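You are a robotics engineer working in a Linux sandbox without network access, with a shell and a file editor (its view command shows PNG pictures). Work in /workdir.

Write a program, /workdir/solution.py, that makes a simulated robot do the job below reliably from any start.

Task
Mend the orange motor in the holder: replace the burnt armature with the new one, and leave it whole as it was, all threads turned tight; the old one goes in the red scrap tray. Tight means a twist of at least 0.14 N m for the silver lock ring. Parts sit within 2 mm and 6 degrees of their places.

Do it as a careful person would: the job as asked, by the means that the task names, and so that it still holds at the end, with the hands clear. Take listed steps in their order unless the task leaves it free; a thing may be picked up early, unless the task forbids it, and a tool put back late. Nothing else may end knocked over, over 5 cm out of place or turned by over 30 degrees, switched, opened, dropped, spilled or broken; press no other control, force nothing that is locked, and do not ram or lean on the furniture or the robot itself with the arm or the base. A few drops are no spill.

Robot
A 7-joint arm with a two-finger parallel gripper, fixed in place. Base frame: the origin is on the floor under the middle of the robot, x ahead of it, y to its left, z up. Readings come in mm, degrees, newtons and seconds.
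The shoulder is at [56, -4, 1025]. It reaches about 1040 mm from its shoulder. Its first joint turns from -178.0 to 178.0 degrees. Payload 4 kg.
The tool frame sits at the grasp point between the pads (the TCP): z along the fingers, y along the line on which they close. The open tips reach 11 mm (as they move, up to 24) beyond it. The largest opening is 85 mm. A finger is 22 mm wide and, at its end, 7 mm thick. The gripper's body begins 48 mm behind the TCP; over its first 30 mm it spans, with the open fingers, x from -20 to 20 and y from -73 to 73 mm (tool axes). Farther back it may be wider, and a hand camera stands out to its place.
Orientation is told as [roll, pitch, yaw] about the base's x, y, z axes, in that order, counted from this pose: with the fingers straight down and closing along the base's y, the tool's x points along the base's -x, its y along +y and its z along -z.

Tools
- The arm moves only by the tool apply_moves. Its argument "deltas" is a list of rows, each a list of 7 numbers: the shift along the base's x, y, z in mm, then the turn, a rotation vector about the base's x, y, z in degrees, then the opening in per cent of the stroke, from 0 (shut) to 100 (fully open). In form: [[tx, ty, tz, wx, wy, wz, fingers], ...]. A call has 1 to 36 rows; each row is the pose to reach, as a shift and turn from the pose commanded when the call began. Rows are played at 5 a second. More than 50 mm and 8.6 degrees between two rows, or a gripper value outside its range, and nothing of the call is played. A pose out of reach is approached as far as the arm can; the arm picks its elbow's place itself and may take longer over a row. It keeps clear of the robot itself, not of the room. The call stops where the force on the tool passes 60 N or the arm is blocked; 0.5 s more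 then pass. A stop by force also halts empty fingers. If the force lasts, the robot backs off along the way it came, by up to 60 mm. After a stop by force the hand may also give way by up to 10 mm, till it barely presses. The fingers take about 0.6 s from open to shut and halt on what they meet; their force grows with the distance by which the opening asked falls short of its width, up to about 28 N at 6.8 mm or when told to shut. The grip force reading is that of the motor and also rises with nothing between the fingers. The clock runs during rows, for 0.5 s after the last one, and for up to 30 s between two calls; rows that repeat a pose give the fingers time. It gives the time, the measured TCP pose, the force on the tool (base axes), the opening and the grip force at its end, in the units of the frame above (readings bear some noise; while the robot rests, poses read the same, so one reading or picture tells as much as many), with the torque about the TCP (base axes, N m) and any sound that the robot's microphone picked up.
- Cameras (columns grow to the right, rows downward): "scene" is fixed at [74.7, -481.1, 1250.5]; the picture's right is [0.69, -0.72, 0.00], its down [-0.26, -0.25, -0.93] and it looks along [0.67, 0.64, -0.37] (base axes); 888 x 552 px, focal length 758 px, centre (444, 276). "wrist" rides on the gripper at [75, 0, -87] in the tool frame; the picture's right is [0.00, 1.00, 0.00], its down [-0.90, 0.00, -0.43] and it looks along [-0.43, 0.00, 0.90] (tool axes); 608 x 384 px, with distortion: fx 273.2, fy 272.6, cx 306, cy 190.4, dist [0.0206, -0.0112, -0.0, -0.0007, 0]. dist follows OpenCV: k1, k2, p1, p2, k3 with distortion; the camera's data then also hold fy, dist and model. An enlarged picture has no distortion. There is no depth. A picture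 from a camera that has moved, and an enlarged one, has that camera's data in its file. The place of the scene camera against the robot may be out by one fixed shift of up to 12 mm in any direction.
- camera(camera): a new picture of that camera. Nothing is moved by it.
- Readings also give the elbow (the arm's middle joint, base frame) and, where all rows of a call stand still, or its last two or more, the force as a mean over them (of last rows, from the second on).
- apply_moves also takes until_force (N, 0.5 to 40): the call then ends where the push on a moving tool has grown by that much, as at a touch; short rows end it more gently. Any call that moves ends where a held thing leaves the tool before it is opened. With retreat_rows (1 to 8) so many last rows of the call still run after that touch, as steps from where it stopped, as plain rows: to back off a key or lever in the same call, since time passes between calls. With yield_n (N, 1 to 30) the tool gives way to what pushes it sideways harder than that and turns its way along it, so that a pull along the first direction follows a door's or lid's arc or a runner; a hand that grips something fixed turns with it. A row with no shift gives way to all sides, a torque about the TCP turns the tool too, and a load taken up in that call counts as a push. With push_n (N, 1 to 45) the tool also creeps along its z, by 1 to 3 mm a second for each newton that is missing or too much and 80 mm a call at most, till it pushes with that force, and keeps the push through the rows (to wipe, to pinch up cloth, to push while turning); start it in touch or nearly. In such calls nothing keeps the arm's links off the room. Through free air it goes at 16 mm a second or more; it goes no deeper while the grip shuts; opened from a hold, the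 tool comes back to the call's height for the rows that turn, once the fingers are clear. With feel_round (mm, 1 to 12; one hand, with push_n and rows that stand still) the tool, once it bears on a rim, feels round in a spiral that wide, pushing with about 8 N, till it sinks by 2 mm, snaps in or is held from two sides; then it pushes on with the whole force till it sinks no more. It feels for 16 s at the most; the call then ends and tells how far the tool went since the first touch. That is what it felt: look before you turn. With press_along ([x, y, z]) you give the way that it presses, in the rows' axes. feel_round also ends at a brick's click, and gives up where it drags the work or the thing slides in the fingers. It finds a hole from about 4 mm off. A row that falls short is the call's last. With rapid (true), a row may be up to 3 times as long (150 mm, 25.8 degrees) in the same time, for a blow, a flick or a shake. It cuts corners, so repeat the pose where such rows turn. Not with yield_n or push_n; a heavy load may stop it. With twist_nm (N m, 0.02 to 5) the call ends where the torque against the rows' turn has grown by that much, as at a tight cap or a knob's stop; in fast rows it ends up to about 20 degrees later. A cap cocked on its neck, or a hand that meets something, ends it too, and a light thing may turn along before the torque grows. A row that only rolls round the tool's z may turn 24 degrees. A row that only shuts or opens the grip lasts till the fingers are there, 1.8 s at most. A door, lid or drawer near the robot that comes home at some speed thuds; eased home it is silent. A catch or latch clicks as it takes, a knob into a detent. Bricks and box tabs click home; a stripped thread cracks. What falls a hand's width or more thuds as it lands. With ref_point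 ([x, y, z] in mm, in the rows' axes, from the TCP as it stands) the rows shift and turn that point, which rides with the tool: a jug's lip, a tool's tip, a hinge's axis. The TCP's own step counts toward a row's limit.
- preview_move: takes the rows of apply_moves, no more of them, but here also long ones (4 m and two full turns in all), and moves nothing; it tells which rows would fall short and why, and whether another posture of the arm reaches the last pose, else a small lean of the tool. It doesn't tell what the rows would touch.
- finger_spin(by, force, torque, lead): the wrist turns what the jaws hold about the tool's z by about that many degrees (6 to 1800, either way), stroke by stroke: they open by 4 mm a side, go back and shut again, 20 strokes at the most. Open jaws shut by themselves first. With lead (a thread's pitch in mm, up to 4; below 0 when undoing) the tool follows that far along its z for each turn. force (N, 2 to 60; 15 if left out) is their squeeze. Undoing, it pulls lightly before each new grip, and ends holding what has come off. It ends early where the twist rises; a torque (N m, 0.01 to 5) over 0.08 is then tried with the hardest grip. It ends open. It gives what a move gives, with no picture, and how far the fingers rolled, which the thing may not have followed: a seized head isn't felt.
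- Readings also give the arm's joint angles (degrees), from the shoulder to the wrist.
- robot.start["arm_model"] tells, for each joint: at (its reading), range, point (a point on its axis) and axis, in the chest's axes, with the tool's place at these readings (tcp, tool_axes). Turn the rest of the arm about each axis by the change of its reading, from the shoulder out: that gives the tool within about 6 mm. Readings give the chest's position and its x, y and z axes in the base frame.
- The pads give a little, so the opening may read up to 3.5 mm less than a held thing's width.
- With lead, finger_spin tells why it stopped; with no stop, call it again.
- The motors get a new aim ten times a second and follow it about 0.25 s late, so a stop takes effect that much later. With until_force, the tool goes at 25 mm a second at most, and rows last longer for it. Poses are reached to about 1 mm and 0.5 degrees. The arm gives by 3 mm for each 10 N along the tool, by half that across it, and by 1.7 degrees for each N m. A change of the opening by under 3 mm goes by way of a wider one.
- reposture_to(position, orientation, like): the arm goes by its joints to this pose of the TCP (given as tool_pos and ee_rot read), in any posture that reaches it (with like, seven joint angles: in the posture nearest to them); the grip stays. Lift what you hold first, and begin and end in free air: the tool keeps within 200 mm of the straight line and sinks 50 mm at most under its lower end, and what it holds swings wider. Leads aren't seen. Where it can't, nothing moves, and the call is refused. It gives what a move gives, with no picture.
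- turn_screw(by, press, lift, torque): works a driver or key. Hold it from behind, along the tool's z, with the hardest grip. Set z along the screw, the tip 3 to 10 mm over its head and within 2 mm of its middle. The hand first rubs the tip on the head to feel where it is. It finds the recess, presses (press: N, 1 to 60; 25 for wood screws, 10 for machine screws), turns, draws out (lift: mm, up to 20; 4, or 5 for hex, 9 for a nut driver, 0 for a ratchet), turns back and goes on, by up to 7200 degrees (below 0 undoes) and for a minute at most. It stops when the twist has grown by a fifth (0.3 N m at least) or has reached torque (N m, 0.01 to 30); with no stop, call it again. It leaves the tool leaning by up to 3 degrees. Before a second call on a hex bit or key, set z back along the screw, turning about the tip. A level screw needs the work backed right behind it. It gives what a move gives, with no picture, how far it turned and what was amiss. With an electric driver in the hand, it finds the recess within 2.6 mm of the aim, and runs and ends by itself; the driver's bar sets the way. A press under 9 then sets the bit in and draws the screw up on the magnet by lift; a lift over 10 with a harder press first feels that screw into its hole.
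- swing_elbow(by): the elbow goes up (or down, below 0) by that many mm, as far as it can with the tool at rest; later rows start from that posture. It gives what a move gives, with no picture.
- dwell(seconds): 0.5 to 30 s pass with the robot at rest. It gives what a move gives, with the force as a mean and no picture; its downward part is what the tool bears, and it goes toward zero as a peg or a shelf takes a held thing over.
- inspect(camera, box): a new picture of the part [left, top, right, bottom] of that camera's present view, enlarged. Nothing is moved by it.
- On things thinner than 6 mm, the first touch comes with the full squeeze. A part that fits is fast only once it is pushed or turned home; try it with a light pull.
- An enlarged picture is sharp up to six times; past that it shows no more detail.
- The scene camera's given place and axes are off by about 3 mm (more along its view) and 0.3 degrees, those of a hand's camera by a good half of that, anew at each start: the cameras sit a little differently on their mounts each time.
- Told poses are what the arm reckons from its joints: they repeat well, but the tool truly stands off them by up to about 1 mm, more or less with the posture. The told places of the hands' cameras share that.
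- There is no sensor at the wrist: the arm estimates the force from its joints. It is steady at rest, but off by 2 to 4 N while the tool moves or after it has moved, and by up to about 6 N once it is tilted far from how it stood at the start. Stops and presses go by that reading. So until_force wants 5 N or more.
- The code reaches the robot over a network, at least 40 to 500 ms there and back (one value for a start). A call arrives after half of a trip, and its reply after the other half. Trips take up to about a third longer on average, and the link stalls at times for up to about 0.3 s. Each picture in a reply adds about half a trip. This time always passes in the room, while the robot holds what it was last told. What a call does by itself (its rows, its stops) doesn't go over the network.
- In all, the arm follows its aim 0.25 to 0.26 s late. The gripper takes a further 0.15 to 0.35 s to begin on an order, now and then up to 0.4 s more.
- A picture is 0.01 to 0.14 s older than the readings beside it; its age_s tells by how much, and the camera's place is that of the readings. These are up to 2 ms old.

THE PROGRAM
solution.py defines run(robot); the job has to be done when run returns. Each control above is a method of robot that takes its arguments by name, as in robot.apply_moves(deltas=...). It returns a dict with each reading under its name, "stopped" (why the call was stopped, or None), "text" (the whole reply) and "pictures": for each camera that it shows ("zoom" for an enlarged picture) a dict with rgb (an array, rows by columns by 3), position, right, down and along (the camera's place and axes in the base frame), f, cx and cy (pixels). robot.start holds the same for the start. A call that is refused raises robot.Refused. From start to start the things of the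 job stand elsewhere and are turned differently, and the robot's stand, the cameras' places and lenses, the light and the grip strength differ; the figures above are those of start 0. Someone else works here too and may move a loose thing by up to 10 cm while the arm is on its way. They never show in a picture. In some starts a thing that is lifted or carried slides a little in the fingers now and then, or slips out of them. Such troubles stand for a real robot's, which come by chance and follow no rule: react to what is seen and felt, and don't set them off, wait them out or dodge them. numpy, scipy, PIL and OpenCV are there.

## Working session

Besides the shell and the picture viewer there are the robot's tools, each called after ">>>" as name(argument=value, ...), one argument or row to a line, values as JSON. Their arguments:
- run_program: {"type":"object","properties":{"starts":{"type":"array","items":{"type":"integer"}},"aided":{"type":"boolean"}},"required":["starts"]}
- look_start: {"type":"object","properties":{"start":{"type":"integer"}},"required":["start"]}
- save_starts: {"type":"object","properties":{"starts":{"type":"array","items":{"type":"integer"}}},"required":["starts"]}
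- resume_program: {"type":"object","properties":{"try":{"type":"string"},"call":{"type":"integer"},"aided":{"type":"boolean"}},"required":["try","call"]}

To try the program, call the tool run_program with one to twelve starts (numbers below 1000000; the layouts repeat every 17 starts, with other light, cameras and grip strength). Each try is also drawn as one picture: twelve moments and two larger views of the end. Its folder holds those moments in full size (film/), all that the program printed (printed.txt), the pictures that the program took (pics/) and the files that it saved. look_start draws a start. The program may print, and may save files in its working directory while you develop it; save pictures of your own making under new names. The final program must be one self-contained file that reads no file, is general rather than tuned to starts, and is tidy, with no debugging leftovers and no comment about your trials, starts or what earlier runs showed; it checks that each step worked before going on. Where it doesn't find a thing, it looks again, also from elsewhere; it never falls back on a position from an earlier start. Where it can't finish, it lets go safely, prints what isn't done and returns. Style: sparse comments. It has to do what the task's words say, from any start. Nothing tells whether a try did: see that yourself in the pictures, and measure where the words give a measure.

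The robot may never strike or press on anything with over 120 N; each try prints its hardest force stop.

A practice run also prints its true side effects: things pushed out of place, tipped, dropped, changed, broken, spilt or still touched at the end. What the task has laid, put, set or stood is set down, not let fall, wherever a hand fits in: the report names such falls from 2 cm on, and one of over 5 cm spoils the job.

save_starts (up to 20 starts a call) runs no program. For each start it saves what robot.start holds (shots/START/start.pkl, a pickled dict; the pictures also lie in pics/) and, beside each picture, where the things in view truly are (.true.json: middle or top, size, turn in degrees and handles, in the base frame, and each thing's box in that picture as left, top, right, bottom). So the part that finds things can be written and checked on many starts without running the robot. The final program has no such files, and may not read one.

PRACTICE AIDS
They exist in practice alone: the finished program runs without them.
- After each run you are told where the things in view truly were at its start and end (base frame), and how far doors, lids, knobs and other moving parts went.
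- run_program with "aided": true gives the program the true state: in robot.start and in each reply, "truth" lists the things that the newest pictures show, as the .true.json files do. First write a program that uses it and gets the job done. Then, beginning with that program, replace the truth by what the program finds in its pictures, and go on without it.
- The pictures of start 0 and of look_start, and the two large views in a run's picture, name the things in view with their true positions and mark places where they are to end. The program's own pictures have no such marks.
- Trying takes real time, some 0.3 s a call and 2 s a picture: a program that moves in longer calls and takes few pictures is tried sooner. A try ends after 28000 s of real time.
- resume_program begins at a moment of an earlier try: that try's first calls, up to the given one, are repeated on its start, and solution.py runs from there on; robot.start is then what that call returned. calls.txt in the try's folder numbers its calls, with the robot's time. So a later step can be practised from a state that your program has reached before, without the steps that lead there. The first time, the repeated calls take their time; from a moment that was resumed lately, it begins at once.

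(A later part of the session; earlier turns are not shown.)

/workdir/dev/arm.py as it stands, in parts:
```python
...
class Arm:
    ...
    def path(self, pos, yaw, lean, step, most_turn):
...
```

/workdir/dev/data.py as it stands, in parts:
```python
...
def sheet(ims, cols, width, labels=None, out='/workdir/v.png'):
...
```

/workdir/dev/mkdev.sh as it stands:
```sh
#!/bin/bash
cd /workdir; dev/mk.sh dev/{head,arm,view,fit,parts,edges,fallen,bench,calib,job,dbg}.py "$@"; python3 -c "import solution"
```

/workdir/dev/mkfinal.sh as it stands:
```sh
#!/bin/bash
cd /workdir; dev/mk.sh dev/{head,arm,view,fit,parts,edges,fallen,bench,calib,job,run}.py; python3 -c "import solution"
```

>>> run_program(
  starts=[200,201,202,203,204,205,206,207,208,209,210,211],
)

```text
start 200: the program ran to its end; ended at 720 s after 299 calls; force stops 0; side effects: none; picture: runs/043_start200/film.png
truly, at the start (base frame, mm): new armature middle [571.0, 348.0, 802.0], turned -76.0 degrees; blue end bell middle [548.0, 484.0, 851.0], turned -45.0 degrees; silver lock ring middle [548.0, 484.0, 840.0], turned -45.0 degrees; red scrap tray top [700.0, 304.0, 764.0], turned -48.0 degrees; motor leaflet middle [308.0, 718.0, 893.0], turned -46.0 degrees
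truly, at the end (base frame, mm): new armature middle [548.0, 485.0, 829.0], turned -67.0 degrees; blue end bell middle [548.0, 485.0, 851.0], turned -54.0 degrees; silver lock ring middle [548.0, 484.0, 840.0], turned -65.0 degrees; burnt armature middle [696.0, 310.0, 775.0], turned -138.0 degrees; red scrap tray top [702.0, 303.0, 764.0], turned -48.0 degrees; beech block middle [571.0, 348.0, 770.0], turned -68.0 degrees; red scrap tray middle [702.0, 303.0, 772.0], turned -48.0 degrees; motor leaflet middle [308.0, 718.0, 893.0], turned -46.0 degrees; insulating tape middle [732.0, 534.0, 769.0], turned 135.0 degrees
truly, parts that move: flat parts box lid turns from 0 (shut) to 170 (open) degrees: -0 at the start, -0 to -0 on the way, -0 at the end

start 201: the program ran to its end; ended at 689 s after 275 calls; force stops 0; side effects: none; picture: runs/043_start201/film.png
truly, at the start (base frame, mm): new armature middle [663.0, -37.0, 802.0], turned -69.0 degrees; blue end bell middle [580.0, 5.0, 851.0], turned -90.0 degrees; silver lock ring middle [580.0, 5.0, 840.0], turned -90.0 degrees; red scrap tray top [560.0, -230.0, 764.0], turned -93.0 degrees; motor leaflet middle [583.0, 373.0, 893.0], turned -93.0 degrees
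truly, at the end (base frame, mm): new armature middle [580.0, 5.0, 829.0], turned -65.0 degrees; blue end bell middle [580.0, 5.0, 851.0], turned -82.0 degrees; silver lock ring middle [580.0, 5.0, 840.0], turned 42.0 degrees; burnt armature middle [561.0, -215.0, 775.0], turned 177.0 degrees; red scrap tray top [560.0, -231.0, 764.0], turned -93.0 degrees; beech block middle [663.0, -37.0, 770.0], turned -61.0 degrees; red scrap tray middle [560.0, -231.0, 772.0], turned -93.0 degrees; insulating tape middle [745.0, -90.0, 769.0], turned 90.0 degrees; motor leaflet middle [583.0, 373.0, 893.0], turned -93.0 degrees
truly, parts that move: flat parts box lid turns from 0 (shut) to 170 (open) degrees: -0 at the start, -0 to -0 on the way, -0 at the end

start 202: the program ran to its end; ended at 657 s after 285 calls; force stops 0; side effects: none; picture: runs/043_start202/film.png
truly, at the start (base frame, mm): new armature middle [778.0, 31.0, 802.0], turned -87.0 degrees; blue end bell middle [730.0, 105.0, 851.0], turned -90.0 degrees; silver lock ring middle [730.0, 105.0, 840.0], turned -90.0 degrees; red scrap tray top [710.0, -130.0, 764.0], turned -93.0 degrees
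truly, at the end (base frame, mm): new armature middle [730.0, 105.0, 829.0], turned -80.0 degrees; blue end bell middle [730.0, 105.0, 851.0], turned -98.0 degrees; silver lock ring middle [730.0, 105.0, 840.0], turned 45.0 degrees; burnt armature middle [712.0, -119.0, 775.0], turned 176.0 degrees; red scrap tray top [710.0, -130.0, 764.0], turned -93.0 degrees; beech block middle [778.0, 31.0, 770.0], turned -79.0 degrees; red scrap tray middle [710.0, -130.0, 772.0], turned -93.0 degrees; insulating tape middle [895.0, 10.0, 769.0], turned 90.0 degrees
truly, parts that move: flat parts box lid turns from 0 (shut) to 170 (open) degrees: -0 at the start, -0 to -0 on the way, -0 at the end

start 203: the program ran to its end; ended at 656 s after 274 calls; force stops 0; side effects: none; picture: runs/043_start203/film.png
truly, at the start (base frame, mm): new armature middle [564.0, -52.0, 802.0], turned -86.0 degrees; blue end bell middle [630.0, 5.0, 851.0], turned -90.0 degrees; silver lock ring middle [630.0, 5.0, 840.0], turned -90.0 degrees; red scrap tray top [610.0, -230.0, 764.0], turned -93.0 degrees; red scrap tray middle [610.0, -230.0, 772.0], turned -93.0 degrees; beech block middle [564.0, -52.0, 770.0], turned -78.0 degrees
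truly, at the end (base frame, mm): new armature middle [630.0, 5.0, 829.0], turned -79.0 degrees; blue end bell middle [630.0, 5.0, 851.0], turned -104.0 degrees; silver lock ring middle [630.0, 5.0, 840.0], turned -124.0 degrees; burnt armature middle [610.0, -234.0, 775.0], turned -3.0 degrees; red scrap tray top [610.0, -229.0, 764.0], turned -93.0 degrees; beech block middle [563.0, -52.0, 770.0], turned -78.0 degrees; motor leaflet middle [622.0, 295.0, 893.0], turned -90.0 degrees; red scrap tray middle [610.0, -229.0, 772.0], turned -93.0 degrees; insulating tape middle [795.0, -90.0, 769.0], turned 90.0 degrees
truly, parts that move: flat parts box lid turns from 0 (shut) to 170 (open) degrees: -0 at the start, -0 to -0 on the way, -0 at the end

start 204: the program ran to its end; ended at 728 s after 288 calls; force stops 0; side effects: none; picture: runs/043_start204/film.png
truly, at the start (base frame, mm): new armature middle [665.0, 44.0, 802.0], turned -102.0 degrees; blue end bell middle [730.0, 105.0, 851.0], turned -90.0 degrees; silver lock ring middle [730.0, 105.0, 840.0], turned -90.0 degrees; red scrap tray top [710.0, -130.0, 764.0], turned -93.0 degrees
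truly, at the end (base frame, mm): new armature middle [730.0, 105.0, 829.0], turned -97.0 degrees; blue end bell middle [730.0, 105.0, 851.0], turned -95.0 degrees; silver lock ring middle [730.0, 105.0, 840.0], turned -142.0 degrees; burnt armature middle [710.0, -120.0, 775.0], turned 175.0 degrees; red scrap tray top [710.0, -131.0, 764.0], turned -93.0 degrees; beech block middle [665.0, 43.0, 770.0], turned -94.0 degrees; red scrap tray middle [710.0, -131.0, 772.0], turned -93.0 degrees; insulating tape middle [895.0, 10.0, 769.0], turned 90.0 degrees; motor leaflet middle [741.0, 425.0, 893.0], turned -88.0 degrees
truly, parts that move: flat parts box lid turns from 0 (shut) to 170 (open) degrees: -0 at the start, -0 to -0 on the way, -0 at the end

start 205: the program ran to its end; ended at 848 s after 345 calls; force stops 0; side effects: none; picture: runs/043_start205/film.png
truly, at the start (base frame, mm): new armature middle [647.0, -83.0, 802.0], turned -56.0 degrees; blue end bell middle [580.0, 5.0, 851.0], turned -90.0 degrees; silver lock ring middle [580.0, 5.0, 840.0], turned -90.0 degrees; red scrap tray top [560.0, -230.0, 764.0], turned -93.0 degrees; beech block middle [647.0, -83.0, 770.0], turned -48.0 degrees; red scrap tray middle [560.0, -230.0, 772.0], turned -93.0 degrees; insulating tape middle [745.0, -90.0, 769.0], turned 90.0 degrees; motor leaflet middle [586.0, 353.0, 893.0], turned -90.0 degrees
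truly, at the end (base frame, mm): new armature middle [580.0, 5.0, 829.0], turned -47.0 degrees; blue end bell middle [580.0, 5.0, 851.0], turned -152.0 degrees; silver lock ring middle [580.0, 5.0, 840.0], turned 24.0 degrees; burnt armature middle [559.0, -216.0, 775.0], turned 177.0 degrees; red scrap tray top [560.0, -230.0, 764.0], turned -93.0 degrees; beech block middle [647.0, -84.0, 770.0], turned -48.0 degrees; red scrap tray middle [560.0, -230.0, 772.0], turned -93.0 degrees; insulating tape middle [745.0, -90.0, 769.0], turned 90.0 degrees; motor leaflet middle [586.0, 353.0, 893.0], turned -90.0 degrees
truly, parts that move: flat parts box lid turns from 0 (shut) to 170 (open) degrees: -0 at the start, -0 to -0 on the way, -0 at the end

start 206: the program ran to its end; ended at 722 s after 276 calls; force stops 0; side effects: none; picture: runs/043_start206/film.png
truly, at the start (base frame, mm): new armature middle [605.0, 8.0, 802.0], turned -119.0 degrees; blue end bell middle [580.0, 105.0, 851.0], turned -90.0 degrees; silver lock ring middle [580.0, 105.0, 840.0], turned -90.0 degrees; red scrap tray top [560.0, -130.0, 764.0], turned -93.0 degrees; motor leaflet middle [584.0, 442.0, 893.0], turned -89.0 degrees; beech block middle [605.0, 8.0, 770.0], turned -111.0 degrees
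truly, at the end (base frame, mm): new armature middle [580.0, 105.0, 829.0], turned -109.0 degrees; blue end bell middle [580.0, 105.0, 851.0], turned -82.0 degrees; silver lock ring middle [580.0, 105.0, 840.0], turned -115.0 degrees; burnt armature middle [560.0, -124.0, 775.0], turned 176.0 degrees; red scrap tray top [560.0, -131.0, 764.0], turned -93.0 degrees; beech block middle [605.0, 8.0, 770.0], turned -111.0 degrees; red scrap tray middle [560.0, -131.0, 772.0], turned -93.0 degrees; insulating tape middle [745.0, 10.0, 769.0], turned 90.0 degrees; motor leaflet middle [584.0, 442.0, 893.0], turned -89.0 degrees
truly, parts that move: flat parts box lid turns from 0 (shut) to 170 (open) degrees: -0 at the start, -0 to -0 on the way, -0 at the end

start 207: the program ran to its end; ended at 670 s after 274 calls; force stops 0; side effects: none; picture: runs/043_start207/film.png
truly, at the start (base frame, mm): new armature middle [554.0, -107.0, 802.0], turned -101.0 degrees; blue end bell middle [630.0, 5.0, 851.0], turned -90.0 degrees; silver lock ring middle [630.0, 5.0, 840.0], turned -90.0 degrees; red scrap tray top [610.0, -230.0, 764.0], turned -93.0 degrees; beech block middle [554.0, -107.0, 770.0], turned -93.0 degrees; red scrap tray middle [610.0, -230.0, 772.0], turned -93.0 degrees
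truly, at the end (base frame, mm): new armature middle [630.0, 5.0, 829.0], turned -88.0 degrees; blue end bell middle [630.0, 5.0, 851.0], turned -94.0 degrees; silver lock ring middle [630.0, 5.0, 840.0], turned -122.0 degrees; burnt armature middle [610.0, -222.0, 775.0], turned 176.0 degrees; red scrap tray top [610.0, -230.0, 764.0], turned -93.0 degrees; beech block middle [554.0, -107.0, 770.0], turned -93.0 degrees; red scrap tray middle [610.0, -230.0, 772.0], turned -93.0 degrees; insulating tape middle [795.0, -90.0, 769.0], turned 90.0 degrees; motor leaflet middle [621.0, 356.0, 893.0], turned -88.0 degrees
truly, parts that move: flat parts box lid turns from 0 (shut) to 170 (open) degrees: -0 at the start, -0 to -0 on the way, -0 at the end

start 208: the program ran to its end; ended at 907 s after 370 calls; force stops 0; side effects: none; picture: runs/043_start208/film.png
truly, at the start (base frame, mm): new armature middle [594.0, -496.0, 802.0], turned -116.0 degrees; blue end bell middle [520.0, -442.0, 851.0], turned -135.0 degrees; silver lock ring middle [520.0, -442.0, 840.0], turned -135.0 degrees; red scrap tray top [339.0, -594.0, 764.0], turned -138.0 degrees; red scrap tray middle [339.0, -594.0, 772.0], turned -138.0 degrees
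truly, at the end (base frame, mm): new armature middle [520.0, -442.0, 829.0], turned -117.0 degrees; blue end bell middle [520.0, -442.0, 851.0], turned 143.0 degrees; silver lock ring middle [520.0, -442.0, 840.0], turned -172.0 degrees; burnt armature middle [345.0, -587.0, 775.0], turned 132.0 degrees; red scrap tray top [339.0, -594.0, 764.0], turned -138.0 degrees; beech block middle [594.0, -496.0, 770.0], turned -108.0 degrees; red scrap tray middle [339.0, -594.0, 772.0], turned -138.0 degrees; motor leaflet middle [752.0, -212.0, 893.0], turned -138.0 degrees; insulating tape middle [569.0, -626.0, 769.0], turned 45.0 degrees
truly, parts that move: flat parts box lid turns from 0 (shut) to 170 (open) degrees: -0 at the start, -0 to -0 on the way, -0 at the end

start 209: the program ran to its end; ended at 655 s after 275 calls; force stops 0; side effects: none; picture: runs/043_start209/film.png
truly, at the start (base frame, mm): new armature middle [658.0, -46.0, 802.0], turned -81.0 degrees; blue end bell middle [580.0, 55.0, 851.0], turned -90.0 degrees; silver lock ring middle [580.0, 55.0, 840.0], turned -90.0 degrees; red scrap tray top [560.0, -180.0, 764.0], turned -93.0 degrees; red scrap tray middle [560.0, -180.0, 772.0], turned -93.0 degrees; beech block middle [658.0, -46.0, 770.0], turned -73.0 degrees; insulating tape middle [745.0, -40.0, 769.0], turned 90.0 degrees; pliers middle [753.0, -248.0, 768.0], turned 94.0 degrees
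truly, at the end (base frame, mm): new armature middle [580.0, 55.0, 829.0], turned -71.0 degrees; blue end bell middle [580.0, 55.0, 851.0], turned -90.0 degrees; silver lock ring middle [580.0, 55.0, 840.0], turned 153.0 degrees; burnt armature middle [562.0, -175.0, 775.0], turned 178.0 degrees; red scrap tray top [560.0, -181.0, 764.0], turned -93.0 degrees; beech block middle [658.0, -46.0, 770.0], turned -73.0 degrees; red scrap tray middle [560.0, -181.0, 772.0], turned -93.0 degrees; motor leaflet middle [583.0, 373.0, 893.0], turned -86.0 degrees; insulating tape middle [745.0, -40.0, 769.0], turned 90.0 degrees
truly, parts that move: flat parts box lid turns from 0 (shut) to 170 (open) degrees: -0 at the start, -0 to -0 on the way, -0 at the end

start 210: the program ran to its end; ended at 743 s after 296 calls; force stops 0; side effects: none; picture: runs/043_start210/film.png
truly, at the start (base frame, mm): new armature middle [631.0, -145.0, 802.0], turned -63.0 degrees; blue end bell middle [630.0, -45.0, 851.0], turned -90.0 degrees; silver lock ring middle [630.0, -45.0, 840.0], turned -90.0 degrees; red scrap tray top [610.0, -280.0, 764.0], turned -93.0 degrees
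truly, at the end (base frame, mm): new armature middle [630.0, -45.0, 829.0], turned -53.0 degrees; blue end bell middle [630.0, -45.0, 851.0], turned -110.0 degrees; silver lock ring middle [630.0, -45.0, 840.0], turned -141.0 degrees; burnt armature middle [611.0, -266.0, 775.0], turned 178.0 degrees; red scrap tray top [610.0, -280.0, 764.0], turned -93.0 degrees; beech block middle [631.0, -145.0, 770.0], turned -55.0 degrees; red scrap tray middle [610.0, -280.0, 772.0], turned -93.0 degrees; insulating tape middle [795.0, -140.0, 769.0], turned 90.0 degrees; motor leaflet middle [618.0, 320.0, 893.0], turned -89.0 degrees
truly, parts that move: flat parts box lid turns from 0 (shut) to 170 (open) degrees: -0 at the start, -0 to -0 on the way, -0 at the end

start 211: the program ran to its end; ended at 732 s after 277 calls; force stops 0; side effects: none; picture: runs/043_start211/film.png
truly, at the start (base frame, mm): new armature middle [748.0, 34.0, 802.0], turned -115.0 degrees; blue end bell middle [680.0, 105.0, 851.0], turned -90.0 degrees; silver lock ring middle [680.0, 105.0, 840.0], turned -90.0 degrees; red scrap tray top [660.0, -130.0, 764.0], turned -93.0 degrees
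truly, at the end (base frame, mm): new armature middle [680.0, 105.0, 829.0], turned -108.0 degrees; blue end bell middle [680.0, 105.0, 851.0], turned -97.0 degrees; silver lock ring middle [680.0, 105.0, 840.0], turned -59.0 degrees; burnt armature middle [662.0, -121.0, 775.0], turned 177.0 degrees; red scrap tray top [660.0, -133.0, 764.0], turned -93.0 degrees; beech block middle [748.0, 34.0, 770.0], turned -107.0 degrees; red scrap tray middle [660.0, -133.0, 772.0], turned -93.0 degrees; insulating tape middle [845.0, 10.0, 769.0], turned 90.0 degrees; motor leaflet middle [674.0, 463.0, 893.0], turned -91.0 degrees
truly, parts that move: flat parts box lid turns from 0 (shut) to 170 (open) degrees: -0 at the start, -0 to -0 on the way, -0 at the end
```

```bash
cd /workdir && ls runs/043_start200 && for d in runs/043_start2*; do echo "$d printed: [$(cat $d/printed.txt | head -5)]"; done; echo; tail -15 runs/043_start200/calls.txt | cut -c1-260; cmp solution.py <(cat solution.py) && md5sum solution.py && cp solution.py dev/solution_final_043.py
```

```text
calls.txt
film
film.png
pics
printed.txt
solution.py
runs/043_start200 printed: []
runs/043_start201 printed: []
runs/043_start202 printed: []
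runs/043_start203 printed: []
runs/043_start204 printed: []
runs/043_start205 printed: []
runs/043_start206 printed: []
runs/043_start207 printed: []
runs/043_start208 printed: []
runs/043_start209 printed: []
runs/043_start210 printed: []
runs/043_start211 printed: []

285 657.8 s apply_moves
286 659.1 s apply_moves
287 668.6 s finger_spin
288 673.8 s apply_moves
289 675.1 s apply_moves
290 692.8 s finger_spin
291 696.7 s apply_moves
292 709.5 s finger_spin
293 712.1 s apply_moves
294 714.0 s apply_moves
295 715.7 s apply_moves
296 715.9 s inspect
297 717.1 s apply_moves
298 719.7 s apply_moves
299 719.9 s camera
db43e7f587ec779bb22087e62e485478  solution.py
```

View /workdir/runs/043_start208/film.png

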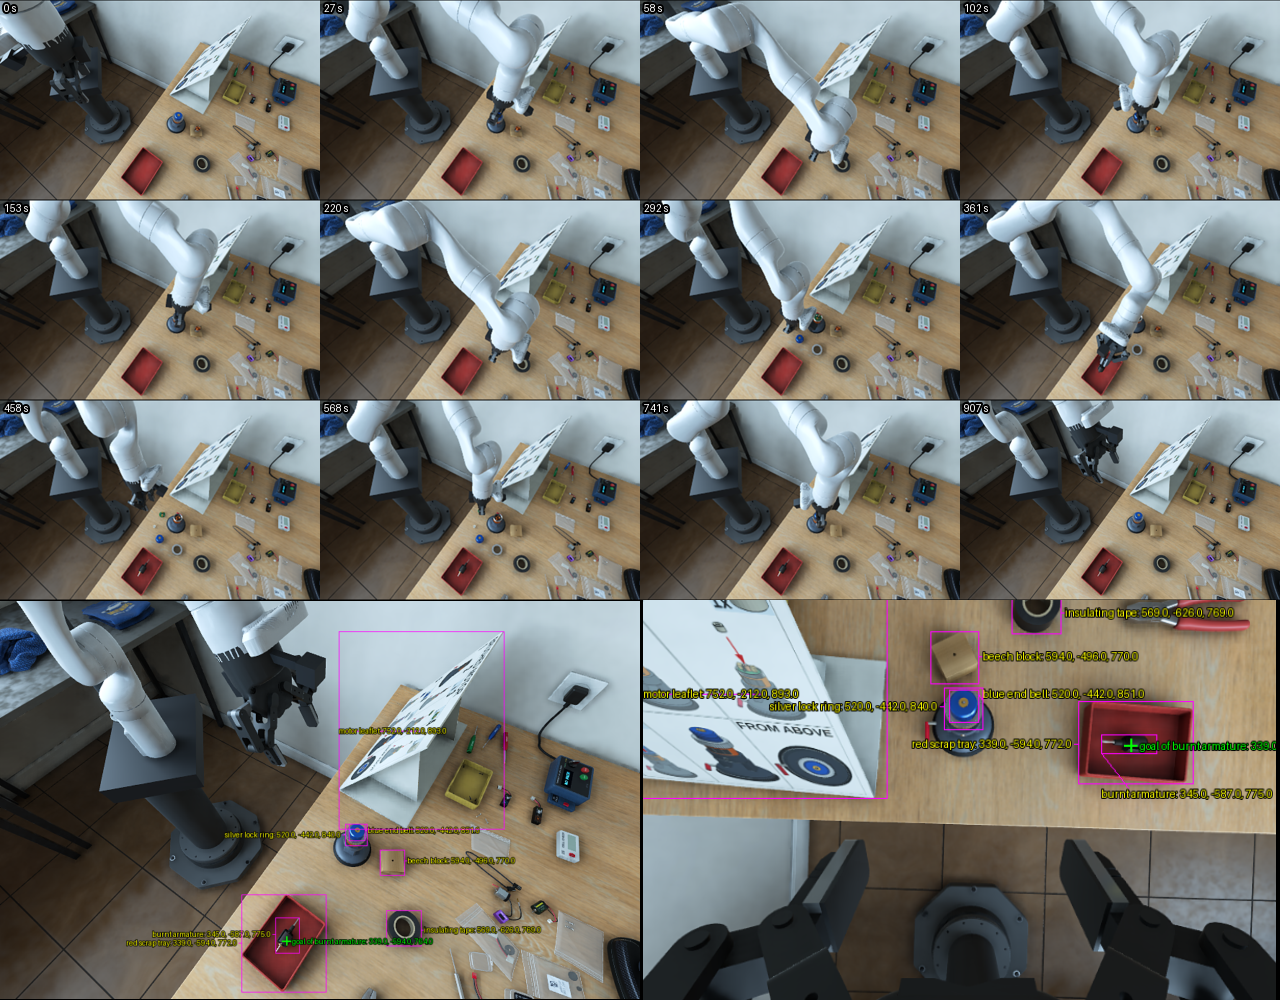

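```bash
cd /workdir && cat dev/data.py | head -60; for s in 200 205 208 210; do echo "== $s"; ls runs/043_start$s/pics | grep png | tr '\n' ' '; echo; done
```

```text
import pickle, sys, numpy as np, cv2
sys.path.insert(0,'/workdir')
def src(*names):
    g={}
    exec(''.join(open(f'/workdir/dev/{n}.py').read() for n in names), g)
    return g
def load(run):
    D=pickle.load(open(f'/workdir/runs/{run}/data.pkl','rb'))
    for d in D:
        d['pic']['rgb']=cv2.imdecode(d['pic']['rgb'],1)
        d['run']=run
    return D
def sheet(ims, cols, width, labels=None, out='/workdir/v.png'):
    t=[]
    for i,im in enumerate(ims):
        im=np.clip(im,0,255).astype(np.uint8)
        h=int(im.shape[0]*width/im.shape[1])
        im=cv2.resize(im,(width,h),interpolation=cv2.INTER_AREA if width<im.shape[1] else cv2.INTER_CUBIC).copy()
        if labels: cv2.putText(im,str(labels[i]),(3,14),cv2.FONT_HERSHEY_SIMPLEX,0.45,(255,255,0),1,cv2.LINE_AA)
        t.append(im)
    H=max(i.shape[0] for i in t)
    t=[np.pad(i,((0,H-i.shape[0]+2),(0,2),(0,0))) for i in t]
    while len(t)%cols: t.append(np.zeros_like(t[0]))
    cv2.imwrite(out,np.vstack([np.hstack(t[k:k+cols]) for k in range(0,len(t),cols)])[...,::-1])
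== 200
000_scene.png 000_wrist.png 005_wrist.png 008_wrist.png 010_wrist.png 012_wrist.png 015_zoom.png 017_zoom.png 021_zoom.png 023_zoom.png 028_zoom.png 032_zoom.png 035_zoom.png 042_wrist.png 050_zoom.png 084_zoom.png 088_wrist.png 089_zoom.png 095_zoom.png 100_zoom.png 109_wrist.png 110_zoom.png 116_zoom.png 120_zoom.png 129_wrist.png 130_zoom.png 136_zoom.png 140_zoom.png 149_wrist.png 150_zoom.png 156_zoom.png 159_wrist.png 162_wrist.png 164_zoom.png 173_wrist.png 183_wrist.png 185_wrist.png 187_zoom.png 189_zoom.png 197_zoom.png 204_zoom.png 207_zoom.png 209_zoom.png 216_zoom.png 223_zoom.png 226_zoom.png 228_zoom.png 236_zoom.png 242_zoom.png 245_zoom.png 247_zoom.png 255_zoom.png 261_zoom.png 265_zoom.png 267_zoom.png 274_zoom.png 277_zoom.png 282_zoom.png 286_zoom.png 290_zoom.png 294_zoom.png 298_zoom.png 306_zoom.png 338_zoom.png 341_wrist.png 
== 205
000_scene.png 000_wrist.png 005_wrist.png 007_wrist.png 010_wrist.png 012_wrist.png 015_zoom.png 017_zoom.png 021_zoom.png 023_zoom.png 028_zoom.png 032_zoom.png 035_zoom.png 042_wrist.png 050_zoom.png 084_zoom.png 088_wrist.png 089_zoom.png 095_zoom.png 100_zoom.png 109_wrist.png 110_zoom.png 116_zoom.png 120_zoom.png 129_wrist.png 130_zoom.png 136_zoom.png 140_zoom.png 149_wrist.png 150_zoom.png 156_zoom.png 159_wrist.png 161_wrist.png 163_zoom.png 172_wrist.png 182_wrist.png 184_wrist.png 188_zoom.png 190_zoom.png 197_zoom.png 205_zoom.png 207_zoom.png 209_zoom.png 212_wrist.png 214_wrist.png 217_zoom.png 219_zoom.png 220_zoom.png 225_zoom.png 228_zoom.png 236_wrist.png 237_zoom.png 243_zoom.png 246_zoom.png 248_zoom.png 257_wrist.png 258_zoom.png 263_zoom.png 266_wrist.png 268_wrist.png 270_zoom.png 273_zoom.png 274_zoom.png 278_zoom.png 280_zoom.png 287_zoom.png 297_zoom.png 300_zoom.png 302_zoom.png 310_zoom.png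 316_zoom.png 319_zoom.png 321_zoom.png 329_zoom.png 335_zoom.png 338_zoom.png 341_zoom.png 348_zoom.png 354_zoom.png 387_zoom.png 390_wrist.png 
== 208
000_scene.png 000_wrist.png 005_wrist.png 007_wrist.png 010_wrist.png 012_wrist.png 015_zoom.png 017_zoom.png 021_zoom.png 023_zoom.png 028_zoom.png 032_zoom.png 035_zoom.png 041_wrist.png 049_zoom.png 083_zoom.png 087_wrist.png 088_zoom.png 094_zoom.png 099_zoom.png 108_wrist.png 109_zoom.png 115_zoom.png 119_zoom.png 128_wrist.png 129_zoom.png 135_zoom.png 139_zoom.png 148_wrist.png 149_zoom.png 155_zoom.png 158_wrist.png 160_wrist.png 162_zoom.png 171_wrist.png 181_wrist.png 183_wrist.png 186_zoom.png 188_zoom.png 195_zoom.png 200_zoom.png 204_zoom.png 206_zoom.png 208_zoom.png 218_zoom.png 220_zoom.png 222_wrist.png 224_wrist.png 226_zoom.png 228_zoom.png 229_zoom.png 233_zoom.png 235_zoom.png 239_wrist.png 241_wrist.png 244_zoom.png 246_zoom.png 247_zoom.png 252_zoom.png 254_zoom.png 265_zoom.png 267_zoom.png 269_wrist.png 271_wrist.png 273_zoom.png 275_zoom.png 276_zoom.png 279_zoom.png 281_zoom.png 289_wrist.png 290_zoom.png 296_zoom.png 299_zoom.png 301_zoom.png 309_zoom.png 312_zoom.png 319_zoom.png 322_zoom.png 324_zoom.png 332_zoom.png 338_zoom.png 341_zoom.png 343_zoom.png 351_zoom.png 357_zoom.png 360_zoom.png 362_zoom.png 370_zoom.png 376_zoom.png 413_zoom.png 416_wrist.png 
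== 210
000_scene.png 000_wrist.png 005_wrist.png 007_wrist.png 010_wrist.png 012_wrist.png 015_zoom.png 017_zoom.png 021_zoom.png 023_zoom.png 028_zoom.png 032_zoom.png 035_zoom.png 041_wrist.png 049_zoom.png 083_zoom.png 087_wrist.png 088_zoom.png 094_zoom.png 099_zoom.png 108_wrist.png 109_zoom.png 115_zoom.png 119_zoom.png 128_wrist.png 129_zoom.png 135_zoom.png 139_zoom.png 148_wrist.png 149_zoom.png 155_zoom.png 158_wrist.png 160_wrist.png 162_zoom.png 171_wrist.png 181_wrist.png 183_wrist.png 185_zoom.png 187_zoom.png 195_zoom.png 203_zoom.png 205_zoom.png 207_zoom.png 210_wrist.png 213_wrist.png 215_zoom.png 217_zoom.png 218_zoom.png 220_zoom.png 222_zoom.png 230_zoom.png 236_zoom.png 239_zoom.png 242_zoom.png 249_zoom.png 256_zoom.png 259_zoom.png 261_zoom.png 268_zoom.png 275_zoom.png 278_zoom.png 280_zoom.png 287_zoom.png 291_zoom.png 295_zoom.png 302_zoom.png 335_zoom.png 338_wrist.png 
```

```bash
cd /workdir && cat > dev/ps.py <<'E'
import sys,glob,cv2,os
sys.path.insert(0,'/workdir/dev')
from data import sheet
run,a,b=sys.argv[1],int(sys.argv[2]),int(sys.argv[3]); out=sys.argv[4] if len(sys.argv)>4 else '/workdir/v.png'
fs=[f for f in sorted(glob.glob(f'/workdir/runs/{run}/pics/*.png')) if a<=int(os.path.basename(f)[:3])<=b]
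sheet([cv2.imread(f)[...,::-1] for f in fs],5,300,[os.path.basename(f)[:-4] for f in fs],out)
E
python3 dev/ps.py 043_start205 150 300 v1.png; python3 dev/ps.py 043_start208 195 320 v2.png
```

```text
(no output)
```

View /workdir/v1.png

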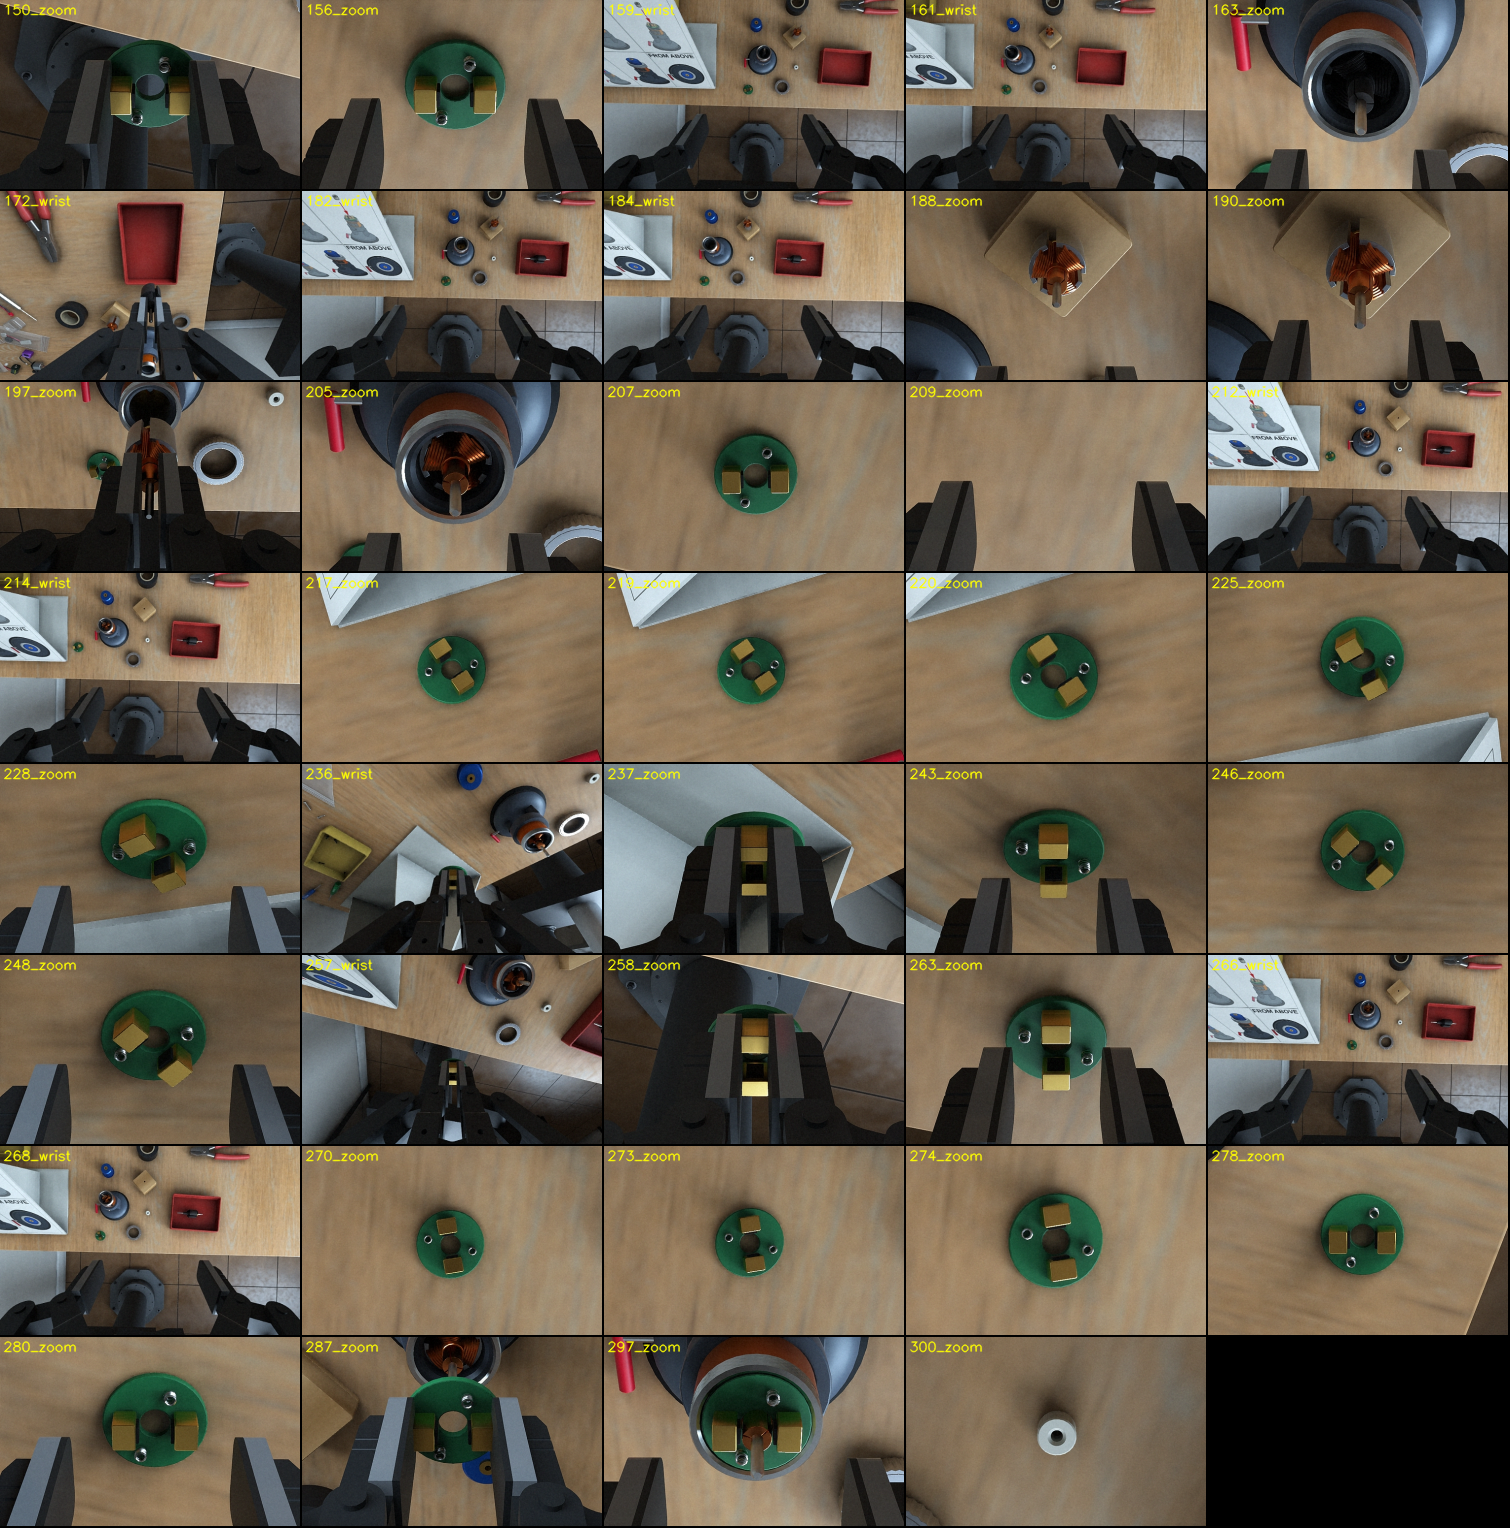

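View /workdir/v2.png

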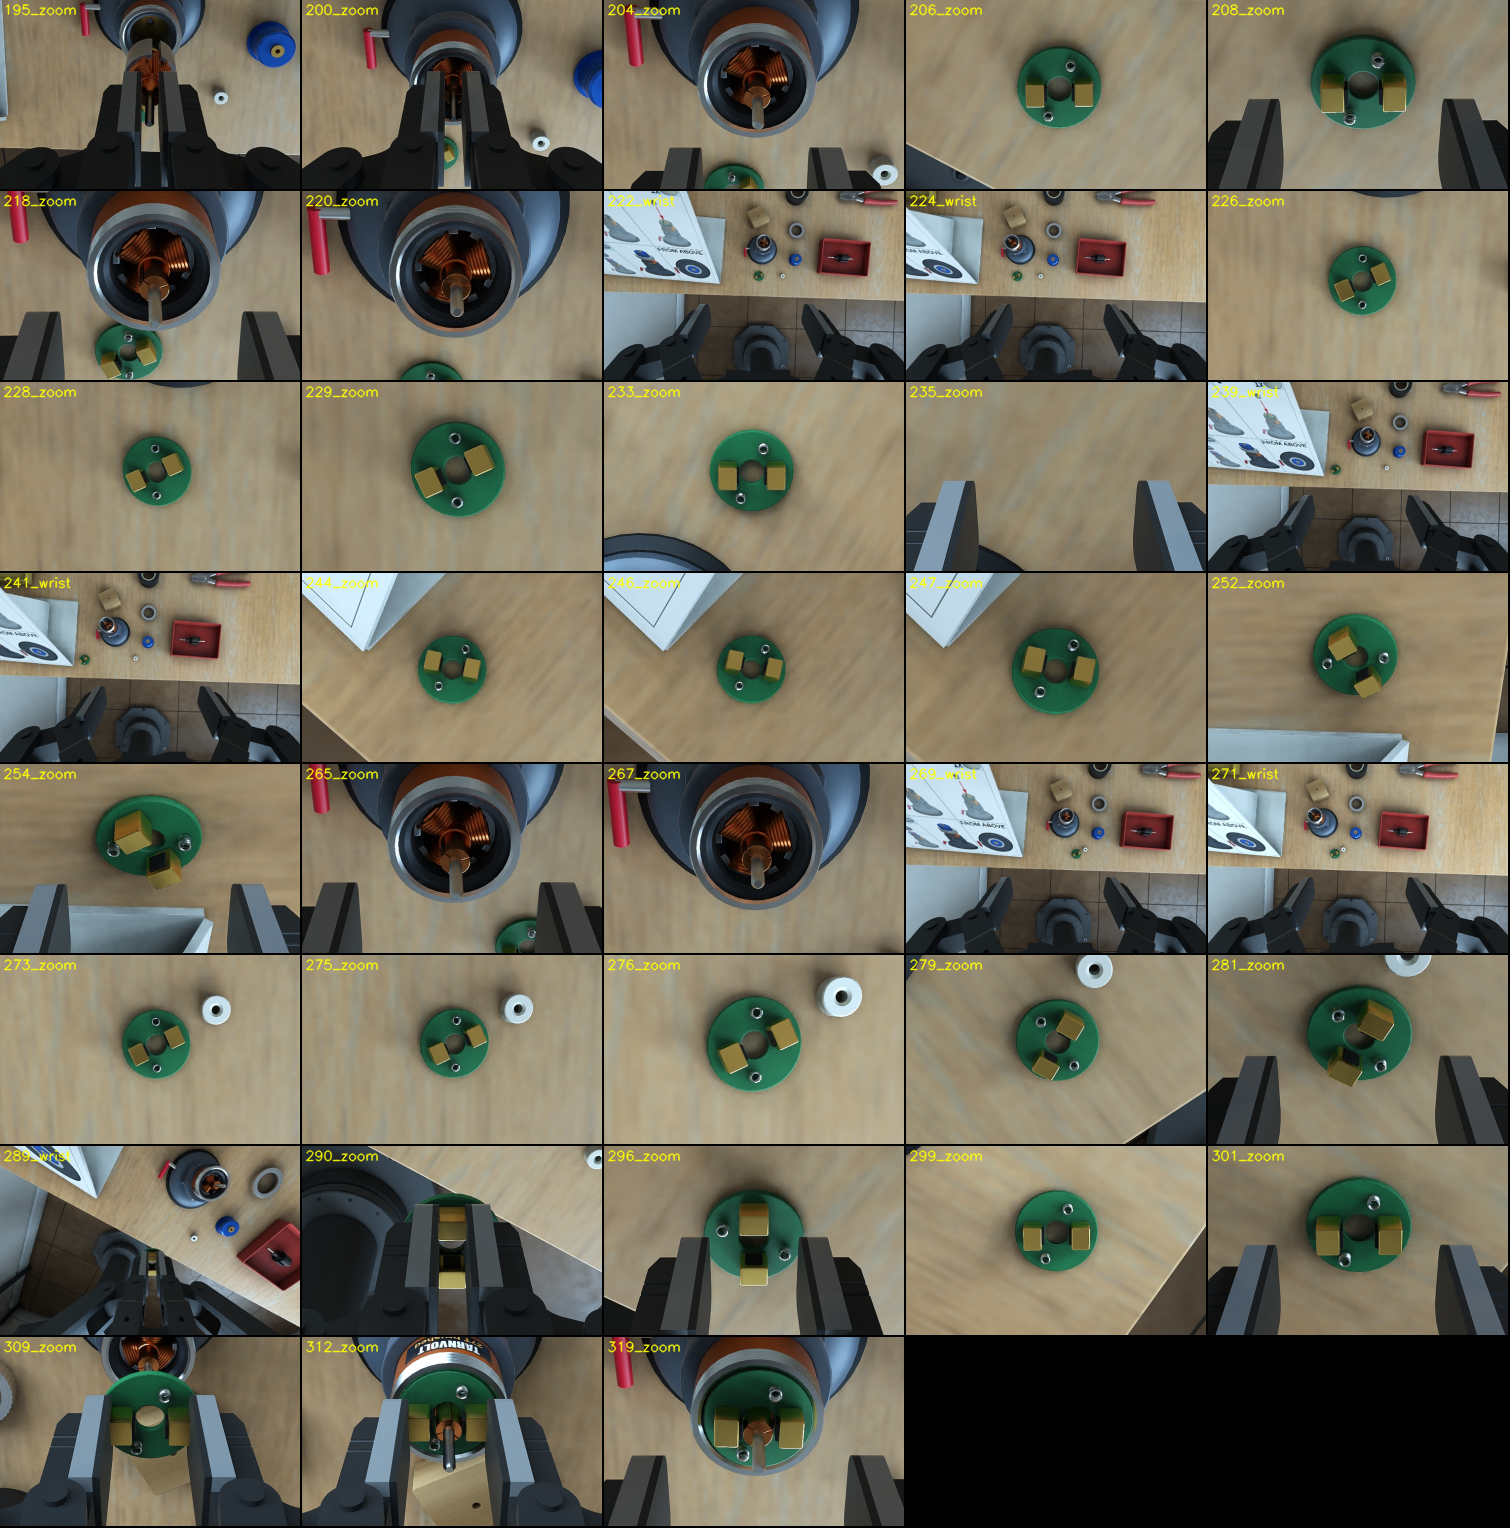

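```bash
cd /workdir
bash dev/mkdev.sh; cat dev/lg.sh; cat dev/lg2.sh; cat dev/drops.sh; cat dev/events.py; sed -n 175,240p runs/043_start208/calls.txt | tr '\n' ';'
```

```text
#!/bin/bash
# lg.sh RUN FROM TO : compact log
sed -e 's/apply_moves/mv/' -e 's/ t=[0-9.]*//' -e 's/\(mv\|camera\|inspect\|preview_move\) \([a-z_]*\(<[a-z_]*\)\?\)[a-z_<]*/\2/' -e 's/ F=\[[^,]*, [^,]*, \([^]]*\)\]/ Fz=\1/' -e 's/, /,/g' -e 's/out of reach,approached as far as the arm can/OOR/' /workdir/runs/$1/log.txt | grep -v 'every row is in reach' | awk -v a=${2:-0} -v b=${3:-9999} '/^[0-9]/{n=$1} n>=a&&n<=b' | cut -c1-${4:-200}
#!/bin/bash
# key lines only
/workdir/dev/lg.sh $1 ${2:-0} ${3:-9999} 400 | grep -v "would fall short" | sed -e 's/ q=\[[^]]*\]//' -e 's/ Fz=[-0-9.]*//' | grep -E "=====|MOVED|!!|identify|fit_held|lower_to \[|take_fallen<|free_spot|FAILED|Trouble|clues|DONE|bare.*False|fit_outline|see_in_motor \[" | sed -e 's/rot=\[[^,]*,/rot=[/' | cut -c1-${4:-170}
#!/bin/bash
for d in /workdir/runs/$1_start*; do echo "--- ${d##*start} $(tail -n 3 $d/log.txt | grep -c '^DONE') $(grep -h 'Trouble:\|Error\|Slipped:' $d/log.txt | head -1)"; grep -E "=====|identify.*\[\[|heard|left the tool|leant on|blocked|take_fallen<.*TOUCH|MOVED (leaflet|tray|block)" $d/log.txt | grep -v "^0 \|^[1-9] t=" | sed -e 's/ F=\[[^]]*\]//' -e 's/ q=\[[^]]*\]//' -e 's/ rot=\[[^]]*\]//' -e 's/ t=[0-9.]*//' -e 's/apply_moves //' -e "s/'//g" -e 's/, /,/g' | cut -c1-${2:-170}; done
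import sys,glob,re
for f in sorted(glob.glob(f'/workdir/runs/{sys.argv[1]}*/log.txt')):
    L=open(f).read().splitlines(); ev=[]; last=''; n=''
    for l in L:
        m=re.match(r'(\d+) t=\S* (\S+) (\S*) \[([^]]*)\]',l)
        if m: n,last,part=m[1],m[3],m[4]
        if '!!' in l and 'TOUCH' not in l and 'finger_spin' not in l: ev.append(f"{n} {last.split('<')[0]} {part}: {l.split('!!')[1][:60]}")
        if 'TOUCH' in l and not re.search(r' (lower_to|feel_bench|scrap|touch_down)',l): ev.append(f"{n} touch in {last}")
        if '> clues' in l: ev.append(f"{n} search {part}")
        if '> detour' in l: ev.append(f"{n} detour")
        m=re.search(r'> lower_to \[\] (\S+)',l)
        if m and abs(float(m[1]))>1.6: ev.append(f"{n} {last.split('<')[1]} {part} high {m[1]}")
        m=re.search(r'fit_held (.*) shift \[(.*)\] pitch (\S+) match (\S+)',l)
        if m:
            s=[float(x) for x in m[2].split(',')]
            if max(map(abs,s))>2 or abs(float(m[3]))>4 or float(m[4])<0.7: ev.append(f"{n} held {m[1]} {s} p{m[3]} m{m[4]}")
        if re.search(r'see_in_motor .* None',l): ev.append(f"{n} not in motor {part}")
        if re.search(r'(spot_is_bare|burnt_is_in_tray) .* False',l): ev.append(f"{n} {l.split()[1]} False")
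    spins=[re.search(r'rolled: (\S+)',l)[1][:-2]+('T' if 'torque' in l else '') for l in L if 'finger_spin' in l]
    print(f.split('/')[-2], 'DONE' if L[-1]=='DONE' else 'FAILED', ' '.join(spins)); 
    if ev: print('    '+'; '.join(ev)[:int(sys.argv[2]) if len(sys.argv)>2 else 900])
175 426.1 s apply_moves;176 426.3 s inspect;177 427.9 s apply_moves;178 430.4 s apply_moves;179 432.4 s apply_moves;180 434.1 s apply_moves;181 436.7 s apply_moves;182 438.7 s apply_moves;183 440.3 s apply_moves;184 441.8 s apply_moves;185 442.1 s inspect;186 443.8 s apply_moves;187 444.1 s inspect;188 446.8 s apply_moves;189 447.1 s camera;190 449.4 s apply_moves;191 449.6 s camera;192 453.2 s apply_moves;193 453.4 s inspect;194 455.2 s apply_moves;195 455.4 s inspect;196 457.6 s inspect;197 463.1 s apply_moves;198 464.6 s apply_moves;199 464.9 s inspect;200 468.1 s apply_moves;201 468.4 s inspect;202 471.1 s apply_moves;203 476.4 s apply_moves;204 478.4 s apply_moves;205 478.6 s camera;206 480.9 s apply_moves;207 481.1 s camera;208 484.8 s apply_moves;209 485.1 s inspect;210 486.7 s apply_moves;211 487.0 s inspect;212 489.0 s inspect;213 490.5 s apply_moves;214 495.6 s apply_moves;215 496.8 s apply_moves;216 499.0 s apply_moves;217 499.2 s inspect;218 502.4 s apply_moves;219 502.8 s inspect;220 504.3 s apply_moves;221 506.9 s apply_moves;222 508.7 s apply_moves;223 510.4 s apply_moves;224 510.9 s preview_move;225 513.5 s apply_moves;226 516.8 s apply_moves;227 520.3 s apply_moves;228 522.1 s apply_moves;229 522.3 s inspect;230 524.1 s apply_moves;231 524.3 s inspect;232 527.1 s apply_moves;233 527.3 s camera;234 529.6 s apply_moves;235 529.9 s camera;236 533.3 s apply_moves;237 533.5 s inspect;238 535.2 s apply_moves;239 535.4 s inspect;240 537.5 s inspect;
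```

>>> run_program(
  starts=[208,205],
  aided=true,
)

```text
start 208: the program ran to its end; ended at 736 s after 287 calls; force stops 0; side effects: none; picture: runs/044_start208/film.png
truly, at the start (base frame, mm): new armature middle [594.0, -496.0, 802.0], turned -116.0 degrees; blue end bell middle [520.0, -442.0, 851.0], turned -135.0 degrees; silver lock ring middle [520.0, -442.0, 840.0], turned -135.0 degrees; red scrap tray top [339.0, -594.0, 764.0], turned -138.0 degrees; red scrap tray middle [339.0, -594.0, 772.0], turned -138.0 degrees
truly, at the end (base frame, mm): new armature middle [520.0, -442.0, 829.0], turned -115.0 degrees; blue end bell middle [520.0, -442.0, 851.0], turned 147.0 degrees; silver lock ring middle [520.0, -442.0, 840.0], turned -168.0 degrees; burnt armature middle [343.0, -590.0, 775.0], turned 132.0 degrees; red scrap tray top [339.0, -594.0, 764.0], turned -138.0 degrees; beech block middle [594.0, -496.0, 770.0], turned -108.0 degrees; red scrap tray middle [339.0, -594.0, 772.0], turned -138.0 degrees; motor leaflet middle [752.0, -212.0, 893.0], turned -138.0 degrees; insulating tape middle [569.0, -626.0, 769.0], turned 45.0 degrees
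truly, parts that move: flat parts box lid turns from 0 (shut) to 170 (open) degrees: -0 at the start, -0 to -0 on the way, -0 at the end

start 205: the program ran to its end; ended at 728 s after 284 calls; force stops 0; side effects: none; picture: runs/044_start205/film.png
truly, at the start (base frame, mm): new armature middle [647.0, -83.0, 802.0], turned -56.0 degrees; blue end bell middle [580.0, 5.0, 851.0], turned -90.0 degrees; silver lock ring middle [580.0, 5.0, 840.0], turned -90.0 degrees; red scrap tray top [560.0, -230.0, 764.0], turned -93.0 degrees; beech block middle [647.0, -83.0, 770.0], turned -48.0 degrees; red scrap tray middle [560.0, -230.0, 772.0], turned -93.0 degrees; insulating tape middle [745.0, -90.0, 769.0], turned 90.0 degrees; motor leaflet middle [586.0, 353.0, 893.0], turned -90.0 degrees
truly, at the end (base frame, mm): new armature middle [580.0, 5.0, 829.0], turned -47.0 degrees; blue end bell middle [580.0, 5.0, 851.0], turned -134.0 degrees; silver lock ring middle [580.0, 5.0, 840.0], turned 23.0 degrees; burnt armature middle [561.0, -222.0, 775.0], turned 176.0 degrees; red scrap tray top [560.0, -230.0, 764.0], turned -93.0 degrees; beech block middle [646.0, -83.0, 770.0], turned -48.0 degrees; red scrap tray middle [560.0, -230.0, 772.0], turned -93.0 degrees; insulating tape middle [745.0, -90.0, 769.0], turned 90.0 degrees; motor leaflet middle [586.0, 353.0, 893.0], turned -90.0 degrees
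truly, parts that move: flat parts box lid turns from 0 (shut) to 170 (open) degrees: -0 at the start, -0 to -0 on the way, -0 at the end
```

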